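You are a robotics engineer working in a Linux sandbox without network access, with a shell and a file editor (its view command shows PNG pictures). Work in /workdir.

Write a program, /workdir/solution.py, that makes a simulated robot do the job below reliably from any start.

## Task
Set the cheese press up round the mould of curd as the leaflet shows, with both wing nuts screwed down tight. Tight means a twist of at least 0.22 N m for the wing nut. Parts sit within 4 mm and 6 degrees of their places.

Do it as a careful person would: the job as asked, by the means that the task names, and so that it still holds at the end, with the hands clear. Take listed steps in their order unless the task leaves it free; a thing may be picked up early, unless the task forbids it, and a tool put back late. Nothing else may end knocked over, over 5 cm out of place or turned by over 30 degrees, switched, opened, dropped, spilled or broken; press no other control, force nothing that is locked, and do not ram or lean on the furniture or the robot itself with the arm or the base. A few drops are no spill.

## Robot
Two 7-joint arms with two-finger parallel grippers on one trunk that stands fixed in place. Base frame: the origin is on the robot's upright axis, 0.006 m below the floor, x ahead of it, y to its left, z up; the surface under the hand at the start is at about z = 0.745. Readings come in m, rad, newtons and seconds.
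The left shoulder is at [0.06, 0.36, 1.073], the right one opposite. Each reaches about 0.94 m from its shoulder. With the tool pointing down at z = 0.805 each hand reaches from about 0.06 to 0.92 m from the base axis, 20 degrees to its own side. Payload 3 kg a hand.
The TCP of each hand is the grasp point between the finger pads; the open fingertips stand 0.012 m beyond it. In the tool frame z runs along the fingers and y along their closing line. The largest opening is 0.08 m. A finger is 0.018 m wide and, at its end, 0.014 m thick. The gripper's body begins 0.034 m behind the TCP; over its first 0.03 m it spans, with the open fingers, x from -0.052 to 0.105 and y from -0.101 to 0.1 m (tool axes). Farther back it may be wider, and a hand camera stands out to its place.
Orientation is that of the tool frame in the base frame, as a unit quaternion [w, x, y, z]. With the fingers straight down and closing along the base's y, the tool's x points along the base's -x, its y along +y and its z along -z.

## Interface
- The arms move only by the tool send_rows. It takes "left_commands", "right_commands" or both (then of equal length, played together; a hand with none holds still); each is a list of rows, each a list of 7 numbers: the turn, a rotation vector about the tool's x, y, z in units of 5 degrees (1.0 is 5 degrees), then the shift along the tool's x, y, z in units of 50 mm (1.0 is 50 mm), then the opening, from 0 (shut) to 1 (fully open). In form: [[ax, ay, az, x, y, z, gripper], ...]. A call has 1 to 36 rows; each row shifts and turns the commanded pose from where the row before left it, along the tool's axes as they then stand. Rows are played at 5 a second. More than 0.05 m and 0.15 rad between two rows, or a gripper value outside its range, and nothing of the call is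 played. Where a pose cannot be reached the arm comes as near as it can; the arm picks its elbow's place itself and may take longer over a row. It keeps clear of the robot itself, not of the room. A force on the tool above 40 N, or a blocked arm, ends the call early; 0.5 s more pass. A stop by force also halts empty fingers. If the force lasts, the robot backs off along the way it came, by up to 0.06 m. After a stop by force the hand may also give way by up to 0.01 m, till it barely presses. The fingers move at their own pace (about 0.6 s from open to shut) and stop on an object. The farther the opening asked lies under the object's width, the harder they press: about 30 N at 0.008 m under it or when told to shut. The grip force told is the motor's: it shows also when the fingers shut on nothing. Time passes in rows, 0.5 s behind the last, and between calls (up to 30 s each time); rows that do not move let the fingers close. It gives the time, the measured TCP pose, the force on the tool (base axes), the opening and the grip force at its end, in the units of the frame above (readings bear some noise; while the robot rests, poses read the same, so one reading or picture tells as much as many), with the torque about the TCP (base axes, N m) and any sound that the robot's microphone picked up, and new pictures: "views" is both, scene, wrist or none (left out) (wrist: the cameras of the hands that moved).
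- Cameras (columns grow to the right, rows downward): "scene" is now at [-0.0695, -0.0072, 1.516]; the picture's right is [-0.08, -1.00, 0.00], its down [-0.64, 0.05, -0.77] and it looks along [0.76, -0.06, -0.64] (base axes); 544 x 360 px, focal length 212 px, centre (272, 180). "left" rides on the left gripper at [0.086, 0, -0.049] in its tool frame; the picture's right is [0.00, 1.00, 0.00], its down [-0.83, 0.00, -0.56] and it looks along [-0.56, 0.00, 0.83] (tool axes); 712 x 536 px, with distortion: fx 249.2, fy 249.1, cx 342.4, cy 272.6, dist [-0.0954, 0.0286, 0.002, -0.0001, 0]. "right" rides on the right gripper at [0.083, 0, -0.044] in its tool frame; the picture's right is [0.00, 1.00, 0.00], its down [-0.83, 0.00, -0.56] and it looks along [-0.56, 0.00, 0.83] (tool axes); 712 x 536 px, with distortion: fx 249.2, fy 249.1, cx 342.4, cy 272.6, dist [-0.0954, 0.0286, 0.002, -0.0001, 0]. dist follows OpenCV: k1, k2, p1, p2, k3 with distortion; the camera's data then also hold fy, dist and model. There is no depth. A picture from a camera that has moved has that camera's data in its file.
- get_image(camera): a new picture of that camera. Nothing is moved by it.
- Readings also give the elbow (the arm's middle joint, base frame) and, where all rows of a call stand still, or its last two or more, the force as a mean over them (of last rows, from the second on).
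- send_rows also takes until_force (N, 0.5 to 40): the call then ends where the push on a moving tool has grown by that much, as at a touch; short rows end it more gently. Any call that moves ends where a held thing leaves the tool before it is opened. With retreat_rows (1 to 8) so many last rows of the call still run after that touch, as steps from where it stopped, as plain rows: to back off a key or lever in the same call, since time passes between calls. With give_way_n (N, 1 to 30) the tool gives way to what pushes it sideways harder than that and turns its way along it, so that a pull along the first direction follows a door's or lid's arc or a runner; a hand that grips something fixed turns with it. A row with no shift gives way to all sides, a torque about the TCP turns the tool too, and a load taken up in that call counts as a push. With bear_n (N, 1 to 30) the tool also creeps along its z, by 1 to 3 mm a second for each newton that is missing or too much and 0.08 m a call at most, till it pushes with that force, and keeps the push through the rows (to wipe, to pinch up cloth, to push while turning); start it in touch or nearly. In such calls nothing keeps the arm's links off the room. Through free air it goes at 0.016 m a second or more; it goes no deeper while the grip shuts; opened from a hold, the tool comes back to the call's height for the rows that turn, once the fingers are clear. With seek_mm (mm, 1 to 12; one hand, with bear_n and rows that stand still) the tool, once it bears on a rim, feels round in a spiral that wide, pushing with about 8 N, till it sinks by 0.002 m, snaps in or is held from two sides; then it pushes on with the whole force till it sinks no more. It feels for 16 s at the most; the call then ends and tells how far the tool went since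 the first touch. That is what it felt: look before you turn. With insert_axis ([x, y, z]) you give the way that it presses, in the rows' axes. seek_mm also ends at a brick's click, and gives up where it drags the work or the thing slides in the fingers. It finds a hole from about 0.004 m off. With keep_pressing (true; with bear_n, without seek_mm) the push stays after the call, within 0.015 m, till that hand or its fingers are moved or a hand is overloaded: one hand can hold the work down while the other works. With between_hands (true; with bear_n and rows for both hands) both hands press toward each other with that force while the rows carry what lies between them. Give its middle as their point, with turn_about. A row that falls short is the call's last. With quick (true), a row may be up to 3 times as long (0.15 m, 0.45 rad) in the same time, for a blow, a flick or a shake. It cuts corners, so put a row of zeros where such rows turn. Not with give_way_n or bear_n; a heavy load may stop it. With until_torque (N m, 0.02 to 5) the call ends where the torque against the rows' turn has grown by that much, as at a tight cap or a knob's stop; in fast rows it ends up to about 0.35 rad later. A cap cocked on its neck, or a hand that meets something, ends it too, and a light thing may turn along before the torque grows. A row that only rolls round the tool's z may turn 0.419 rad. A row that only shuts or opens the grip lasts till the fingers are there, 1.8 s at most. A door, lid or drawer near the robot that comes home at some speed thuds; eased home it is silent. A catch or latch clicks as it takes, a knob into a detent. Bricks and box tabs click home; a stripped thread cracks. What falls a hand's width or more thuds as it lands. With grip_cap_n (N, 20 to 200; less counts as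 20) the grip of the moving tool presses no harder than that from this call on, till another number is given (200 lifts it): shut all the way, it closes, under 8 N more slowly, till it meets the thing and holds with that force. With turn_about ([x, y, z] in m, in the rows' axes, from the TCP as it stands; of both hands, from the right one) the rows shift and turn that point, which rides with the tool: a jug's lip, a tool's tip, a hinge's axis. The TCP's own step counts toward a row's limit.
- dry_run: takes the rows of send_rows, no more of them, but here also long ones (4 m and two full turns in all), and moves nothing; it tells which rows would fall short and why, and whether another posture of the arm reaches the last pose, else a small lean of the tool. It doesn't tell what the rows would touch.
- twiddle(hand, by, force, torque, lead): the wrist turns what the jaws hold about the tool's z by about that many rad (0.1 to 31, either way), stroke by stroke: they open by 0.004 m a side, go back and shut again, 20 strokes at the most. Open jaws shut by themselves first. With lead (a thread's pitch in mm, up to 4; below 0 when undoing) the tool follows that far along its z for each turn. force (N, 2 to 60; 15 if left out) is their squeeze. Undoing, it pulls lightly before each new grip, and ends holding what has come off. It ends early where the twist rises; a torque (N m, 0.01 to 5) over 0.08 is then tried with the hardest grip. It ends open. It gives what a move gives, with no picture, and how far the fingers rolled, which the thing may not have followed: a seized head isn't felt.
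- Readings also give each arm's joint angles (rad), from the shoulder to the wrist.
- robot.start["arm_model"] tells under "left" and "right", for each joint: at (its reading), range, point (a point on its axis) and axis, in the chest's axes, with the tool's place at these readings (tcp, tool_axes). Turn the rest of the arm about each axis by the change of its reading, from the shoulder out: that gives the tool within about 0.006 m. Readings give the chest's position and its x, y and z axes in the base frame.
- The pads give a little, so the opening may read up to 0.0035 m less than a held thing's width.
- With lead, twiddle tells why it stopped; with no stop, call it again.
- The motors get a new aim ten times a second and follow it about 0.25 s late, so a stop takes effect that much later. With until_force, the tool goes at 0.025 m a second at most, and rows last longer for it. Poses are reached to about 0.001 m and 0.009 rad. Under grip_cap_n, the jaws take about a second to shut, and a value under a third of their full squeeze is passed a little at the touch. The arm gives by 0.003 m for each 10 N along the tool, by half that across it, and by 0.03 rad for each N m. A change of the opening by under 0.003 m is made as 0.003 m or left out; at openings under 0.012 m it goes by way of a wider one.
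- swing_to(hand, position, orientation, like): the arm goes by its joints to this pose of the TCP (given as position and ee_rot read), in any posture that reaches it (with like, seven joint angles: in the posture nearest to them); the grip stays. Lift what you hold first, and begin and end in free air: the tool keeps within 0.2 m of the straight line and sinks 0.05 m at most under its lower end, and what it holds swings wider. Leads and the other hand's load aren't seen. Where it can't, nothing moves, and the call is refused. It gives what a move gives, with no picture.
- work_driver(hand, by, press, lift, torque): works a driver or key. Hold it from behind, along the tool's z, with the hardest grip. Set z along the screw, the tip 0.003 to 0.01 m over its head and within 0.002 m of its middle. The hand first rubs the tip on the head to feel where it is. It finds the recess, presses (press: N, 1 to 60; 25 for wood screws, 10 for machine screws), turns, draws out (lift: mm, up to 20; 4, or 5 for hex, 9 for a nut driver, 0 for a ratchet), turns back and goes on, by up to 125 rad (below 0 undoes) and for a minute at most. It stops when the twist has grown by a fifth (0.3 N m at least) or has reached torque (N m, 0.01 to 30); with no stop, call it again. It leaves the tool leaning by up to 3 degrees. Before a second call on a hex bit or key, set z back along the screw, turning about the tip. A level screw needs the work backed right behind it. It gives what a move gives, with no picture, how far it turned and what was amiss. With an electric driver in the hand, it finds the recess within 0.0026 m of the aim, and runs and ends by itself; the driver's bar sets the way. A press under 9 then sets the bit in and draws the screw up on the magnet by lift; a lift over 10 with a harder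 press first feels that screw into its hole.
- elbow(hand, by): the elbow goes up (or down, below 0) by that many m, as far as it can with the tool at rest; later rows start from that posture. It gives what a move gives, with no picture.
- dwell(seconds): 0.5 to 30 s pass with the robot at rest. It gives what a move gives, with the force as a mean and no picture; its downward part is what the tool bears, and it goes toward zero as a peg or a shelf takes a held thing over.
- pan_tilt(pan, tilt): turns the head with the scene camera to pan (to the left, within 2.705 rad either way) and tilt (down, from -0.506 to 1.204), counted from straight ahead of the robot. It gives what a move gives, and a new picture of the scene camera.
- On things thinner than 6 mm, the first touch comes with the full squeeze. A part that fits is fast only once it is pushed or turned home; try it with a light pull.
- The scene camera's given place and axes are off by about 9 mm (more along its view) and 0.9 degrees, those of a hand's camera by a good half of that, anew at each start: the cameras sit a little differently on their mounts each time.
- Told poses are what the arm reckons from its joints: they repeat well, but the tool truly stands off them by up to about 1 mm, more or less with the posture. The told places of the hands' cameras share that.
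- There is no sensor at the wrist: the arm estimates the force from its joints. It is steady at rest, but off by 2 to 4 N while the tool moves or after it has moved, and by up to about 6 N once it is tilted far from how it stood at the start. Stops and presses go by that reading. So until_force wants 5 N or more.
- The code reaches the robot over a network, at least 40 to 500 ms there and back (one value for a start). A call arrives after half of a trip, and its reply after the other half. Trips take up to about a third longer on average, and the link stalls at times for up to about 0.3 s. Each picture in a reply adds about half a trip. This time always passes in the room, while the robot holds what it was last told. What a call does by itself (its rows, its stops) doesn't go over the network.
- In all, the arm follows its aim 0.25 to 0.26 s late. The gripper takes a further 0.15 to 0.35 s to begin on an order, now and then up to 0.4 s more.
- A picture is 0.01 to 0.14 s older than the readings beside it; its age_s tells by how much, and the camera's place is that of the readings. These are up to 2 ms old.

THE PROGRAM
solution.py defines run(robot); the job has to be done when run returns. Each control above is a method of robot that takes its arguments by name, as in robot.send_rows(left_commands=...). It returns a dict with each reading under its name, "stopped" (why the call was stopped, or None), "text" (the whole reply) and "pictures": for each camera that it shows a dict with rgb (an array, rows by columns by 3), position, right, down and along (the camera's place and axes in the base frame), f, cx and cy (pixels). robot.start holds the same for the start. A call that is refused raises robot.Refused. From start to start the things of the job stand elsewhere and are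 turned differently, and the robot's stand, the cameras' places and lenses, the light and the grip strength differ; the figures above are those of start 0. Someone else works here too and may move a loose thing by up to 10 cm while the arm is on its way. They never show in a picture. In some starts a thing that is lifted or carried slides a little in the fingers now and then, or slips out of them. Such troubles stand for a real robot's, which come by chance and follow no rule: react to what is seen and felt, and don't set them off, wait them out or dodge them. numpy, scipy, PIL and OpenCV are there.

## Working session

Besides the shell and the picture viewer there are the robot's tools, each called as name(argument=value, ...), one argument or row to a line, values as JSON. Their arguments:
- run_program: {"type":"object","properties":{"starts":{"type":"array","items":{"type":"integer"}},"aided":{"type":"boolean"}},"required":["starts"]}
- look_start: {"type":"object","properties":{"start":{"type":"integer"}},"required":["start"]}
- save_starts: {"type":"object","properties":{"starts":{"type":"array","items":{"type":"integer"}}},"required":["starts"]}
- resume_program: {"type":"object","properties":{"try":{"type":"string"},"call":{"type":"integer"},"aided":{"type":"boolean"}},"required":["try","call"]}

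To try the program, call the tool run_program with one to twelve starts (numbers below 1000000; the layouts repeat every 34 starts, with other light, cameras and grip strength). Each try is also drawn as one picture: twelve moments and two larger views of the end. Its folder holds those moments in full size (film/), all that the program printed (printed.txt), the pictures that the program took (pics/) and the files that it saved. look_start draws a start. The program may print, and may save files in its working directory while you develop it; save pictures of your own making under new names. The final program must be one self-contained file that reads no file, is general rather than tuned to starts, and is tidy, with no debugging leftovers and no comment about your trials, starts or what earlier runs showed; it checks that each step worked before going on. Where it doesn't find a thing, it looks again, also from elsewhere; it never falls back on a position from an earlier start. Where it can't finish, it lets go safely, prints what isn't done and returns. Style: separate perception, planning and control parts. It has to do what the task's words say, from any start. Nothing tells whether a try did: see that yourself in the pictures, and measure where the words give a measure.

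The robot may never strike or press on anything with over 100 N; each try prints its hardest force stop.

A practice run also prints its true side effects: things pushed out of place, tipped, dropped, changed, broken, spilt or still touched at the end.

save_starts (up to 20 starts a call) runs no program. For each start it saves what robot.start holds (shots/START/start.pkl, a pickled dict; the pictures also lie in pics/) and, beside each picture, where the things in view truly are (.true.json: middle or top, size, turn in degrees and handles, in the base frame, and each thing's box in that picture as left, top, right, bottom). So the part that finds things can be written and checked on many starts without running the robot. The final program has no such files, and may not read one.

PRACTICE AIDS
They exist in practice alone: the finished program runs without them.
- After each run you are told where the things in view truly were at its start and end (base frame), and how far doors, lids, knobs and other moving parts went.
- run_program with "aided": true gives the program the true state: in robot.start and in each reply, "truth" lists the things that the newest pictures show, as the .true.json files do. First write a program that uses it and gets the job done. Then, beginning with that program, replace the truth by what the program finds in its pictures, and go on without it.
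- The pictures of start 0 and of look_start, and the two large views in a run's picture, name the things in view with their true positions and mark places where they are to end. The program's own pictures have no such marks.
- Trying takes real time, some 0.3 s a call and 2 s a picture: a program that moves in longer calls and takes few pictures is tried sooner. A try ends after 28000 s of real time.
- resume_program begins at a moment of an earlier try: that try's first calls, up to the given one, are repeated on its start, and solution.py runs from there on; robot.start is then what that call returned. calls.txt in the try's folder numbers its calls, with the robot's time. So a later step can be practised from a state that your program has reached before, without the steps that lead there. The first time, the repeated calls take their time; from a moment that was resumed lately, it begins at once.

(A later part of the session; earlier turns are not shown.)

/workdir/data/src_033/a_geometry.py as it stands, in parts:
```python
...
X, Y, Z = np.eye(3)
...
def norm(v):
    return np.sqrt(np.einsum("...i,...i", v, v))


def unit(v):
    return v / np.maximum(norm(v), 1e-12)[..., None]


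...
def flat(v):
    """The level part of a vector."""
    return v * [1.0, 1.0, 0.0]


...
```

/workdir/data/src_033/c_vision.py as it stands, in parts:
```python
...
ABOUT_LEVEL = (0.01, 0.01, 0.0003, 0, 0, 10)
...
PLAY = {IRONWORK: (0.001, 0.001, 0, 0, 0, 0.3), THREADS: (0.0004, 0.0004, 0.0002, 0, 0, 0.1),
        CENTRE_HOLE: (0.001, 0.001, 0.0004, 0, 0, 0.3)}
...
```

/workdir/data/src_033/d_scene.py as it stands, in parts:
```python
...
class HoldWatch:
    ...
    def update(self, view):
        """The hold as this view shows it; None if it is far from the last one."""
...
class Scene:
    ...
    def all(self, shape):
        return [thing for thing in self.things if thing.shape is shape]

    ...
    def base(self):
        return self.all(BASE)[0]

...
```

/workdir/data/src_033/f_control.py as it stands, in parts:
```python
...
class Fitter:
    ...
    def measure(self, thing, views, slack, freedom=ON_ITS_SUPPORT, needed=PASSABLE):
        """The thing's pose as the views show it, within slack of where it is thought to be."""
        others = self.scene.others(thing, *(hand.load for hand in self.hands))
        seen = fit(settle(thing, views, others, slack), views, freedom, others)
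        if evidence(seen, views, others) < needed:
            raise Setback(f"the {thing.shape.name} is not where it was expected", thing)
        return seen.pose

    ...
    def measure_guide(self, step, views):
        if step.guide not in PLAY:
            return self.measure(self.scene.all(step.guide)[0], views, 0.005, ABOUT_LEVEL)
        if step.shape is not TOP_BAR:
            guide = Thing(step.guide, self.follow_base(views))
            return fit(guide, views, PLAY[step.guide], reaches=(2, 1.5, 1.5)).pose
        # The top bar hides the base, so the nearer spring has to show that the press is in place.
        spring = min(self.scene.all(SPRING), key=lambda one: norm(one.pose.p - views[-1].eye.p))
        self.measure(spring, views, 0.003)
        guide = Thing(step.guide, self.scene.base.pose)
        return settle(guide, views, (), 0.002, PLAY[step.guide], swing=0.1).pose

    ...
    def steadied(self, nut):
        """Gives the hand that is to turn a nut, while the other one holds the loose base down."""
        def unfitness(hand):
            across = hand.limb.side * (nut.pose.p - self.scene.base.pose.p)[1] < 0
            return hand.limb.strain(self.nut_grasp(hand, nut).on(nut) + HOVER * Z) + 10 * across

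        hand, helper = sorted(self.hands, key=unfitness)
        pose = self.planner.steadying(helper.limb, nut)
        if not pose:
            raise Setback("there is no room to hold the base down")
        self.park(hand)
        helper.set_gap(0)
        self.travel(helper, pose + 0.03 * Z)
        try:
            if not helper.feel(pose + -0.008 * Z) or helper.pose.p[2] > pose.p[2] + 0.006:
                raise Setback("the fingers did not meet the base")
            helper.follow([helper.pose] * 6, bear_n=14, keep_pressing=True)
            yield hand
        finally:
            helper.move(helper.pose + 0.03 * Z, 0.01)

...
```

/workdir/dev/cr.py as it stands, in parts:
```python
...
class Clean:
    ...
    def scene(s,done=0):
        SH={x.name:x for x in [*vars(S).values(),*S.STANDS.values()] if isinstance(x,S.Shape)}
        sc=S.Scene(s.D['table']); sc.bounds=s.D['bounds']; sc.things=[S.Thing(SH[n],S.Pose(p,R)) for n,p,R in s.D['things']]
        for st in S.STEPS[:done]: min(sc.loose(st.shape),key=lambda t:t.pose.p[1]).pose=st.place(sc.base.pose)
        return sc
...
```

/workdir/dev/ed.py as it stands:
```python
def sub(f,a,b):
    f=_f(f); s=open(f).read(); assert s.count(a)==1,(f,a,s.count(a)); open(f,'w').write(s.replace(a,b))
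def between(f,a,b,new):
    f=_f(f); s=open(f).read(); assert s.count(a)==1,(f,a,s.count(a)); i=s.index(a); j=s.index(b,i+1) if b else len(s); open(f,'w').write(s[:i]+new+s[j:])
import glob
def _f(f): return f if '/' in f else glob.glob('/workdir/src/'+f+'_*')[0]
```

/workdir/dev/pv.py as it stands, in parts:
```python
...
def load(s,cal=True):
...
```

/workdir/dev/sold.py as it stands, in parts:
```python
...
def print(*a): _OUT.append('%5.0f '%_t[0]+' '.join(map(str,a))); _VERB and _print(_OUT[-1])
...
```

```bash
cd /workdir/dev; cat > offs.py <<'E'
"true offsets (mm) of the stack from the base: on release and at the end"
import pickle,glob,sys,numpy as np
np.set_printoptions(precision=1,suppress=True,linewidth=220)
N=['whey tray','cheese mould','follower disc','pusher block']; A=[]
for r in [r for a in sys.argv[1:] for r in sorted(glob.glob(f'/workdir/runs/{a}_start*'))]:
    try: L=pickle.load(open(r+'/log.pkl','rb')); D=pickle.load(open(r+'/states.pkl','rb'))
    except Exception: continue
    I=[x.get('truth',[]) for n,k,x in L if n=='get_image']; cur={}; H={}; F={}; E={}; tl={}
    for T,d in zip(I,D['views']):
        now={t['name']:np.array(t['centre']) for t in T}; cur.update(now); b=cur.get('cheese press base'); tl.update({t['name']:t['tilt'] for t in T})
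        for n in N:
            if n in now and b is not None:
                o=1000*(now[n]-b)[:2]
                if np.hypot(*o)<8:
                    if d['load'] and d['load'][0]==n: H[n]=o; F.pop(n,None)
                    else: F.setdefault(n,o); E[n]=o
    if len(E)==4 and len(H)==4 and len(F)==4:
        A.append([[X[n] for n in N] for X in (H,F,E)]); print(r[14:].ljust(13),' | '.join('%s%s%s'%(H[n],F[n],E[n]) for n in N).replace('[ ','[').replace('. ','.0'),'%.1f'%max(np.hypot(*E[n]) for n in N),'tilt',max(v for k,v in tl.items() if k!='leaflet'))
A=np.array(A)
for i,w in enumerate(('held','released','end')): print(w,'mean',A[:,i].mean(0).tolist().__repr__() if 0 else A[:,i].mean(0).ravel(),'sd',A[:,i].std(0).ravel(),'max',np.hypot(A[:,i,:,0],A[:,i,:,1]).max(0))
print('rel end',np.diff(A[:,2],axis=1).mean(0).ravel(),np.hypot(*np.diff(A[:,2],axis=1).transpose(2,0,1)).max(0))
E
python offs.py 026 027 031; python - <<'E'
import pickle
L=pickle.load(open('/workdir/runs/031_start428/log.pkl','rb'))
T=[x.get('truth',[]) for n,k,x in L if n=='get_image'][-1]
for t in T[:4]: print(t)
print([t for t in T if 'nut' in t['name']])
E
```

```text
026_start0    [0.00.][0.00.][0.00.] | [-1.0 0.][0.0-1.][-1.0-1.] | [-1.0 0.][-1.0 0.][0.00.] | [-1.0 0.][-1.0 0.][0.00.] 1.4 tilt 0
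026_start1    [0.0-1.][0.0-1.][0.00.] | [-1.0 0.][-1.0 0.][-1.0 1.] | [-1.0 0.][-1.0 1.][-1.0 2.] | [-1.0 2.][-1.0 2.][-1.0 2.] 2.2 tilt 0
026_start12   [1.01.][0.01.][0.01.] | [0.00.][-1.0 1.][-1.0 0.] | [0.01.][0.01.][0.01.] | [0.01.][0.01.][0.02.] 2.0 tilt 0
026_start2    [-1.0 0.][0.00.][0.00.] | [-1.0 0.][0.00.][1.00.] | [-1.0 0.][-1.0-1.][0.0-1.] | [-1.0-2.][-1.0-1.][0.0-1.] 1.0 tilt 0
026_start21   [0.00.][0.00.][0.00.] | [0.00.][-1.0 0.][0.00.] | [-1.0-1.][0.0-1.][-1.0 0.] | [-2.0-1.][-1.0-1.][0.0-1.] 1.0 tilt 0
026_start23   [1.0-1.][1.0-1.][0.00.] | [0.01.][0.01.][-1.0 0.] | [0.00.][0.00.][0.00.] | [0.01.][0.00.][-1.0 0.] 1.0 tilt 0
026_start32   [0.00.][-1.0 0.][-1.0 0.] | [-3.0 0.][-2.0 0.][-2.0 0.] | [-1.0 0.][-1.0 0.][-1.0 0.] | [-2.0 0.][-1.0 0.][-1.0 0.] 2.0 tilt 1
026_start33   [0.0-1.][0.0-1.][0.0-1.] | [1.0-1.][1.0-2.][1.0-1.] | [2.0-2.][1.0-2.][1.0-1.] | [1.0-2.][0.0-2.][1.0-1.] 1.4 tilt 0
026_start6    [0.0-1.][0.0-1.][0.00.] | [0.00.][0.00.][0.01.] | [0.00.][-1.0 0.][-1.0 1.] | [-1.0 0.][-1.0 0.][-1.0 0.] 1.4 tilt 0
026_start7    [0.00.][0.00.][-1.0 0.] | [-2.0 1.][-1.0 1.][-1.0 1.] | [-2.0 0.][-1.0 0.][-2.0 1.] | [-3.0 0.][-3.0 0.][-2.0 1.] 2.2 tilt 0
026_start8    [0.00.][-1.0 0.][0.01.] | [0.01.][0.01.][1.01.] | [0.01.][1.01.][1.01.] | [0.02.][0.01.][1.02.] 2.2 tilt 0
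026_start9    [0.00.][0.00.][-1.0 0.] | [-1.0 0.][-1.0 0.][-1.0 0.] | [-2.0 0.][-2.0 0.][-2.0 1.] | [-2.0 1.][-2.0 1.][-2.0 1.] 2.2 tilt 0
031_start391  [0.00.][0.00.][-1.0 0.] | [-1.0-1.][-1.0-1.][-1.0 0.] | [0.0-1.][-1.0-1.][-1.0 0.] | [-2.0 0.][-2.0 0.][-2.0 0.] 2.0 tilt 1
031_start428  [0.01.][0.01.][0.01.] | [-1.0 1.][-1.0 1.][-1.0 1.] | [-2.0 2.][-1.0 1.][-2.0 1.] | [-3.0 1.][-2.0 1.][-2.0 1.] 2.2 tilt 0
031_start430  [-1.0 0.][0.00.][-1.0 0.] | [-3.0 1.][-2.0 0.][-2.0 0.] | [-2.0 1.][-1.0 1.][-1.0 1.] | [-2.0 1.][-1.0 1.][-1.0 1.] 2.0 tilt 0
031_start432  [-1.0 0.][-1.0 0.][-1.0 0.] | [-1.0 1.][-2.0 1.][-2.0 1.] | [-2.0 2.][-2.0 2.][-2.0 2.] | [-3.0 2.][-3.0 3.][-2.0 2.] 2.8 tilt 0
031_start433  [-1.0 1.][-1.0 1.][-1.0 0.] | [-2.0 2.][-1.0 2.][-1.0 1.] | [-2.0 1.][-2.0 1.][-1.0 0.] | [-2.0 2.][-1.0 1.][-1.0-1.] 1.4 tilt 0
031_start434  [1.01.][0.01.][-1.0 0.] | [0.00.][0.00.][-1.0 0.] | [0.00.][1.00.][-1.0 0.] | [1.00.][1.00.][0.0-1.] 1.0 tilt 0
031_start435  [0.00.][0.00.][0.00.] | [-1.0 0.][-1.0 0.][0.01.] | [-1.0 1.][-1.0 1.][-1.0 2.] | [-1.0 1.][-2.0 1.][-1.0 1.] 2.2 tilt 180
031_start436  [0.0-1.][0.00.][0.0-1.] | [-1.0 1.][0.01.][0.00.] | [0.00.][-1.0 0.][-1.0 0.] | [-1.0 0.][-2.0 1.][-2.0 0.] 2.0 tilt 0
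031_start437  [0.00.][0.00.][-1.0 1.] | [1.00.][1.00.][0.01.] | [0.00.][0.01.][-1.0 2.] | [0.01.][0.01.][-1.0 2.] 2.2 tilt 1
031_start438  [0.01.][0.01.][0.01.] | [-1.0 1.][0.01.][0.01.] | [0.00.][-1.0 1.][0.01.] | [-1.0 2.][0.01.][0.01.] 1.0 tilt 0
031_start439  [1.00.][1.00.][0.01.] | [0.01.][1.01.][0.01.] | [1.00.][1.00.][0.01.] | [1.01.][1.01.][1.02.] 2.2 tilt 0
held mean [ 0.   0.  -0.8  0.4 -0.7  0.2 -1.1  0.6] sd [0.6 0.7 1.  0.7 1.  0.9 1.2 1.1] max [1.4 3.2 2.8 3.6]
released mean [-0.1  0.  -0.5  0.3 -0.6  0.3 -1.   0.5] sd [0.5 0.6 0.9 0.9 0.9 0.9 1.1 1. ] max [1.4 2.2 2.8 4.2]
end mean [-0.4  0.2 -0.6  0.4 -0.7  0.7 -0.7  0.6] sd [0.5 0.6 0.9 0.6 0.8 0.9 1.  1.1] max [1.4 2.2 2.8 2.8]
rel end [-0.2  0.2 -0.2  0.3  0.  -0.1] [1.4 1.4 1.4]
{'name': 'cheese press base', 'centre': [0.667, -0.076, 0.869], 'size': [0.24, 0.15, 0.246], 'yaw': -92.0, 'tilt': 0, 'foot_top_z': [0.746, 0.992]}
{'name': 'whey tray', 'centre': [0.667, -0.075, 0.789], 'size': [0.124, 0.124, 0.024], 'yaw': -114.0, 'tilt': 0, 'foot_top_z': [0.776, 0.801]}
{'name': 'cheese mould', 'centre': [0.666, -0.075, 0.82], 'size': [0.09, 0.09, 0.08], 'yaw': -65.0, 'tilt': 0, 'foot_top_z': [0.78, 0.86]}
{'name': 'follower disc', 'centre': [0.665, -0.075, 0.846], 'size': [0.081, 0.081, 0.032], 'yaw': -95.0, 'tilt': 0, 'foot_top_z': [0.83, 0.862]}
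[{'name': 'wing nut', 'centre': [0.663, -0.164, 0.987], 'size': [0.039, 0.017, 0.022], 'yaw': 1.0, 'tilt': 0, 'foot_top_z': [0.976, 0.998]}, {'name': 'wing nut', 'centre': [0.671, 0.012, 0.988], 'size': [0.039, 0.017, 0.022], 'yaw': -92.0, 'tilt': 0, 'foot_top_z': [0.977, 0.999]}]
```

```bash
cd /workdir/dev; cat > byaw.py <<'E'
"how the base moves while the nuts are screwed down"
import pickle,glob,sys,numpy as np
for r in [r for a in sys.argv[1:] for r in sorted(glob.glob(f'/workdir/runs/{a}_start*'))]:
    try: L=pickle.load(open(r+'/log.pkl','rb'))
    except Exception: continue
    last=None; o=[]; since=[]
    for i,(n,k,x) in enumerate(L):
        since.append('T' if n=='twiddle' else 'q' if 'grip_cap_n' in k else '')
        if n!='get_image': continue
        b=[t for t in x.get('truth',[]) if t['name']=='cheese press base']
        if not b: continue
        b=b[0]
        if last and abs(b['yaw']-last['yaw'])>1.5: o.append('%d:%s %.0f°'%(i,''.join(since),b['yaw']-last['yaw']))
        last=b; since=[]
    print(r[14:],o)
E
python byaw.py 025 026 027 031 032 | grep -v '\[\]'; cat build.py; cat lg
```

```text
025_start21 ['526:T -8°', '569:T 3°']
025_start22 ['590:T -7°']
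025_start25 ['577:T -2°', '594:T -2°', '611:T -2°']
026_start21 ['513:T -3°']
031_start430 ['636:T -2°']
031_start433 ['526:T -2°', '551:T -2°']
031_start437 ['542:T -2°']
031_start438 ['544:T -3°']
031_start439 ['662:T -3°', '676:T -2°']
import glob,os,sys,pickle
def source(): return ''.join(open(f).read() for f in sorted(glob.glob('/workdir/src/*.py')))
def put(p,s):
    if not os.path.exists(p) or open(p).read()!=s: open(p+str(os.getpid()),'w').write(s); os.rename(p+str(os.getpid()),p)
put('/workdir/dev/sol.py',source()); put('/workdir/dev/sold.py',source()+open('/workdir/dev/suffix.py').read())
if __name__=='__main__':
    s=open('/workdir/dev/sol.py' if 'final' in sys.argv else '/workdir/dev/sold.py').read()
    for a in sys.argv[1:]:
        if a.endswith('.py'): s+=open('/workdir/dev/'+a).read()
    if 'resume' in sys.argv:
        n=int(sys.argv[3]); s+='_BASECALL=%d\n_RESUME=%r\n'%(n,pickle.dumps(pickle.load(open(f'/workdir/runs/{sys.argv[2]}/states.pkl','rb'))['states'][n]))
    put('/workdir/solution.py',s)
#!/bin/bash
d=$(ls -d /workdir/runs/*$1 | tail -1); shift
sed '/# send_rows ..stops so far[^,]*,[^,]*$/d;s/TRUEERR/T/;s/yaw -\?0.0 tilt 0//;s/ tilt 0//;s/(0.0 0.0 0.0) -\?0.0°/=/' $d/log.txt | awk -v a=${1:-0} -v b=${2:-99999} '$1>=a && $1<=b || $1!~/^[0-9]+$/' | cut -c1-${W:-190}
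```

```bash
cd /workdir/dev; for r in 025_start21 025_start22; do grep -n "twiddle\|squeeze\|screw_down" ../runs/$r/log.txt | cut -c1-330 | tail -9; done; python - <<'E'
from ed import *
sub('f','''        if step.guide not in PLAY:
            return self.measure(self.scene.all(step.guide)[0], views, 0.005, ABOUT_LEVEL)
''','''        if step.guide not in PLAY:  # aim a little towards the middle, so that offsets don't add up
            pose = self.measure(self.scene.all(step.guide)[0], views, 0.005, ABOUT_LEVEL)
            inwards = flat(self.scene.base.pose.p - pose.p)
            return pose + min(norm(inwards), 0.0008) * unit(inwards)
''')
sub('f','bear_n=14, keep_pressing','bear_n=22, keep_pressing')
E
python lint.py long; python build.py
```

```text
386: 1726  screw_down (661.7 79.8 966.2) False
419: 1859  screw_down (661.7 79.7 966.2) False
453: 1994  screw_down (661.9 79.3 966.2) False
478: 2143  screw_down (676.5 -94.4 963.6) False
486: 2205    # twiddle ['fingers rolled: 0.89', 'strokes: 2']
489: 2210  screw_down (732.5 -361.8 810.6) True
494: 2297  screw_down (474.1 322.2 734.5) False
501: 2418  screw_down (733.7 -305.2 772.5) False
508: 2536  screw_down (470.5 423.9 734.5) False
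262: 1203    # twiddle ['fingers rolled: 16.93', 'strokes: 6']
270: 1285    # twiddle ['fingers rolled: 15.708', 'strokes: 6']
278: 1375    # twiddle ['fingers rolled: 16.424', 'strokes: 7']
286: 1457    # twiddle ['fingers rolled: 4.747', 'strokes: 8', 'stopped: the twist at the wrist rose to the torque asked for']
289: 1469   squeeze 0.60
292: 1473  screw_down (710.3 -32.6 965.0) True
300: 1571    # twiddle ['fingers rolled: 7.714', 'strokes: 7']
308: 1648    # twiddle ['fingers rolled: 3.648', 'strokes: 7', 'stopped: the twist at the wrist rose to the torque asked for']
311: 1659   squeeze 0.55
```

run_program(
  starts=[1001,1003,1010,1011],
  aided=true,
)

```text
start 1001: the program ran to its end; ended at 1529 s after 625 calls; force stops 3, the hardest at 40 N; side effects: none; picture: runs/034_start1001/film.png
truly, at the start (base frame, m): cheese press base middle [0.679, 0.043, 0.853], turned -90.0 degrees; whey tray middle [0.589, 0.26, 0.742], turned -77.0 degrees; cheese mould middle [0.755, 0.289, 0.77], turned -48.0 degrees; follower disc middle [0.789, 0.436, 0.746], turned -85.0 degrees; pusher block middle [0.574, 0.436, 0.76], turned -95.0 degrees; pressure bar middle [0.834, 0.052, 0.739], turned -76.0 degrees; gauge pin middle [0.778, -0.317, 0.779], turned -90.0 degrees; press spring middle [0.778, -0.177, 0.758], turned -90.0 degrees; press spring middle [0.778, -0.247, 0.758], turned -90.0 degrees; top bar middle [0.871, -0.189, 0.738], turned -78.0 degrees; steel washer middle [0.708, -0.177, 0.75], turned -90.0 degrees; steel washer middle [0.708, -0.247, 0.75], turned -90.0 degrees; wing nut middle [0.643, -0.177, 0.749], turned -90.0 degrees; wing nut middle [0.643, -0.247, 0.749], turned -90.0 degrees; fittings board middle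 [0.713, -0.242, 0.747], turned -90.0 degrees
truly, at the end (base frame, m): cheese press base middle [0.675, 0.041, 0.853], turned -107.0 degrees; whey tray middle [0.675, 0.041, 0.773], turned -109.0 degrees; cheese mould middle [0.674, 0.041, 0.805], turned -81.0 degrees; follower disc middle [0.674, 0.041, 0.83], turned -117.0 degrees; pusher block middle [0.674, 0.041, 0.854], turned -142.0 degrees; pressure bar middle [0.675, 0.041, 0.893], turned -106.0 degrees; gauge pin middle [0.675, 0.041, 0.943], turned -61.0 degrees; press spring middle [0.649, -0.042, 0.922], turned -90.0 degrees; press spring middle [0.699, 0.126, 0.923], turned -1.0 degrees; top bar middle [0.676, 0.041, 0.95], turned -106.0 degrees; steel washer middle [0.65, -0.044, 0.959], turned -92.0 degrees; steel washer middle [0.7, 0.125, 0.96], turned -46.0 degrees; wing nut middle [0.65, -0.043, 0.972], turned 44.0 degrees; wing nut middle [0.7, 0.125, 0.973], turned -129.0 degrees; fittings board middle [0.713, -0.242, 0.747], turned -90.0 degrees

start 1003: the program ran to its end; ended at 1738 s after 700 calls; force stops 1, the hardest at 40 N; side effects: none; picture: runs/034_start1003/film.png
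truly, at the start (base frame, m): cheese press base middle [0.673, -0.056, 0.863], turned -104.0 degrees; whey tray middle [0.647, 0.163, 0.752], turned -92.0 degrees; cheese mould middle [0.793, 0.133, 0.78], turned -90.0 degrees; follower disc middle [0.805, 0.299, 0.756], turned -86.0 degrees; pusher block middle [0.702, 0.273, 0.77], turned -97.0 degrees; pressure bar middle [0.832, -0.09, 0.749], turned -105.0 degrees; gauge pin middle [0.716, -0.445, 0.789], turned -91.0 degrees; press spring middle [0.719, -0.305, 0.768], turned -91.0 degrees; press spring middle [0.717, -0.375, 0.768], turned -91.0 degrees; top bar middle [0.814, -0.332, 0.748], turned -94.0 degrees; steel washer middle [0.649, -0.304, 0.759], turned -91.0 degrees; steel washer middle [0.647, -0.374, 0.759], turned -91.0 degrees; wing nut middle [0.584, -0.302, 0.759], turned -91.0 degrees; wing nut middle [0.582, -0.372, 0.759], turned -91.0 degrees; fittings board middle [0.652, -0.369, 0.757], turned -91.0 degrees
truly, at the end (base frame, m): cheese press base middle [0.662, -0.064, 0.863], turned -115.0 degrees; whey tray middle [0.661, -0.063, 0.783], turned -117.0 degrees; cheese mould middle [0.661, -0.063, 0.815], turned -71.0 degrees; follower disc middle [0.661, -0.063, 0.84], turned -141.0 degrees; pusher block middle [0.661, -0.063, 0.864], turned -123.0 degrees; pressure bar middle [0.662, -0.063, 0.903], turned -115.0 degrees; gauge pin middle [0.662, -0.065, 0.953], turned -71.0 degrees; press spring middle [0.625, -0.145, 0.931], turned -85.0 degrees; press spring middle [0.7, 0.016, 0.932], turned -70.0 degrees; top bar middle [0.662, -0.064, 0.96], turned -115.0 degrees; steel washer middle [0.624, -0.144, 0.969], turned -101.0 degrees; steel washer middle [0.7, 0.015,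 0.97], turned -26.0 degrees; wing nut middle [0.624, -0.143, 0.981], turned 25.0 degrees; wing nut middle [0.7, 0.015, 0.982], turned -140.0 degrees; fittings board middle [0.652, -0.369, 0.757], turned -91.0 degrees

start 1010: the program ran to its end; ended at 3009 s after 1052 calls; force stops 11, the hardest at 46 N; side effects: none; picture: runs/034_start1010/film.png
truly, at the start (base frame, m): cheese press base middle [0.682, -0.074, 0.855], turned -93.0 degrees; whey tray middle [0.709, 0.193, 0.744], turned -92.0 degrees; cheese mould middle [0.864, 0.189, 0.772], turned -100.0 degrees; follower disc middle [0.832, 0.341, 0.748], turned -90.0 degrees; pusher block middle [0.605, 0.203, 0.762], turned -83.0 degrees; pressure bar middle [0.843, -0.026, 0.741], turned -86.0 degrees; gauge pin middle [0.739, -0.424, 0.781], turned -78.0 degrees; press spring middle [0.709, -0.288, 0.76], turned -78.0 degrees; press spring middle [0.724, -0.356, 0.76], turned -78.0 degrees; top bar middle [0.821, -0.291, 0.74], turned -89.0 degrees; steel washer middle [0.641, -0.302, 0.751], turned -78.0 degrees; steel washer middle [0.656, -0.371, 0.751], turned -78.0 degrees; wing nut middle [0.577, -0.316, 0.751], turned -78.0 degrees; wing nut middle [0.592, -0.385, 0.751], turned -78.0 degrees; fittings board middle [0.659, -0.365, 0.749], turned -78.0 degrees
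truly, at the end (base frame, m): cheese press base middle [0.675, -0.073, 0.855], turned -99.0 degrees; whey tray middle [0.674, -0.073, 0.775], turned 152.0 degrees; cheese mould middle [0.673, -0.074, 0.807], turned -111.0 degrees; follower disc middle [0.673, -0.074, 0.832], turned -115.0 degrees; pusher block middle [0.672, -0.074, 0.856], turned -94.0 degrees; pressure bar middle [0.674, -0.073, 0.895], turned -99.0 degrees; gauge pin middle [0.675, -0.072, 0.945], turned -57.0 degrees; press spring middle [0.663, -0.159, 0.924], turned -84.0 degrees; press spring middle [0.69, 0.014, 0.924], turned -70.0 degrees; top bar middle [0.676, -0.072, 0.952], turned -99.0 degrees; steel washer middle [0.662, -0.16, 0.961], turned -56.0 degrees; steel washer middle [0.689, 0.015, 0.962], turned -27.0 degrees; wing nut middle [0.661, -0.16, 0.974], turned 143.0 degrees; wing nut middle [0.688, 0.014, 0.974], turned -176.0 degrees; fittings board middle [0.659, -0.365, 0.749], turned -78.0 degrees

start 1011: the program ran to its end; ended at 1505 s after 595 calls; force stops 0; side effects: none; picture: runs/034_start1011/film.png
truly, at the start (base frame, m): cheese press base middle [0.7, -0.056, 0.86], turned -106.0 degrees; whey tray middle [0.73, 0.174, 0.749], turned -100.0 degrees; cheese mould middle [0.92, 0.142, 0.777], turned -125.0 degrees; follower disc middle [0.806, 0.32, 0.753], turned -97.0 degrees; pusher block middle [0.696, 0.337, 0.767], turned -56.0 degrees; pressure bar middle [0.872, -0.043, 0.746], turned -110.0 degrees; gauge pin middle [0.758, -0.474, 0.786], turned -98.0 degrees; press spring middle [0.778, -0.335, 0.765], turned -98.0 degrees; press spring middle [0.768, -0.404, 0.765], turned -98.0 degrees; top bar middle [0.862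, -0.388, 0.745], turned -99.0 degrees; steel washer middle [0.708, -0.325, 0.756], turned -98.0 degrees; steel washer middle [0.698, -0.395, 0.756], turned -98.0 degrees; wing nut middle [0.644, -0.316, 0.756], turned -98.0 degrees; wing nut middle [0.634, -0.386, 0.756], turned -98.0 degrees; fittings board middle [0.704, -0.39, 0.754], turned -98.0 degrees
truly, at the end (base frame, m): cheese press base middle [0.7, -0.061, 0.86], turned -109.0 degrees; whey tray middle [0.699, -0.06, 0.78], turned -148.0 degrees; cheese mould middle [0.699, -0.059, 0.812], turned -131.0 degrees; follower disc middle [0.7, -0.059, 0.837], turned -132.0 degrees; pusher block middle [0.7, -0.06, 0.861], turned -91.0 degrees; pressure bar middle [0.7, -0.06, 0.9], turned -110.0 degrees; gauge pin middle [0.7, -0.061, 0.95], turned -57.0 degrees; press spring middle [0.672, -0.143, 0.928], turned -86.0 degrees; press spring middle [0.729, 0.022, 0.929], turned -72.0 degrees; top bar middle [0.7, -0.06, 0.957], turned -109.0 degrees; steel washer middle [0.67, -0.144, 0.966], turned -102.0 degrees; steel washer middle [0.729, 0.023, 0.967], turned -111.0 degrees; wing nut middle [0.67, -0.144, 0.978], turned 10.0 degrees; wing nut middle [0.729, 0.022, 0.979], turned -108.0 degrees; fittings board middle [0.704, -0.391, 0.754], turned -98.0 degrees
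```

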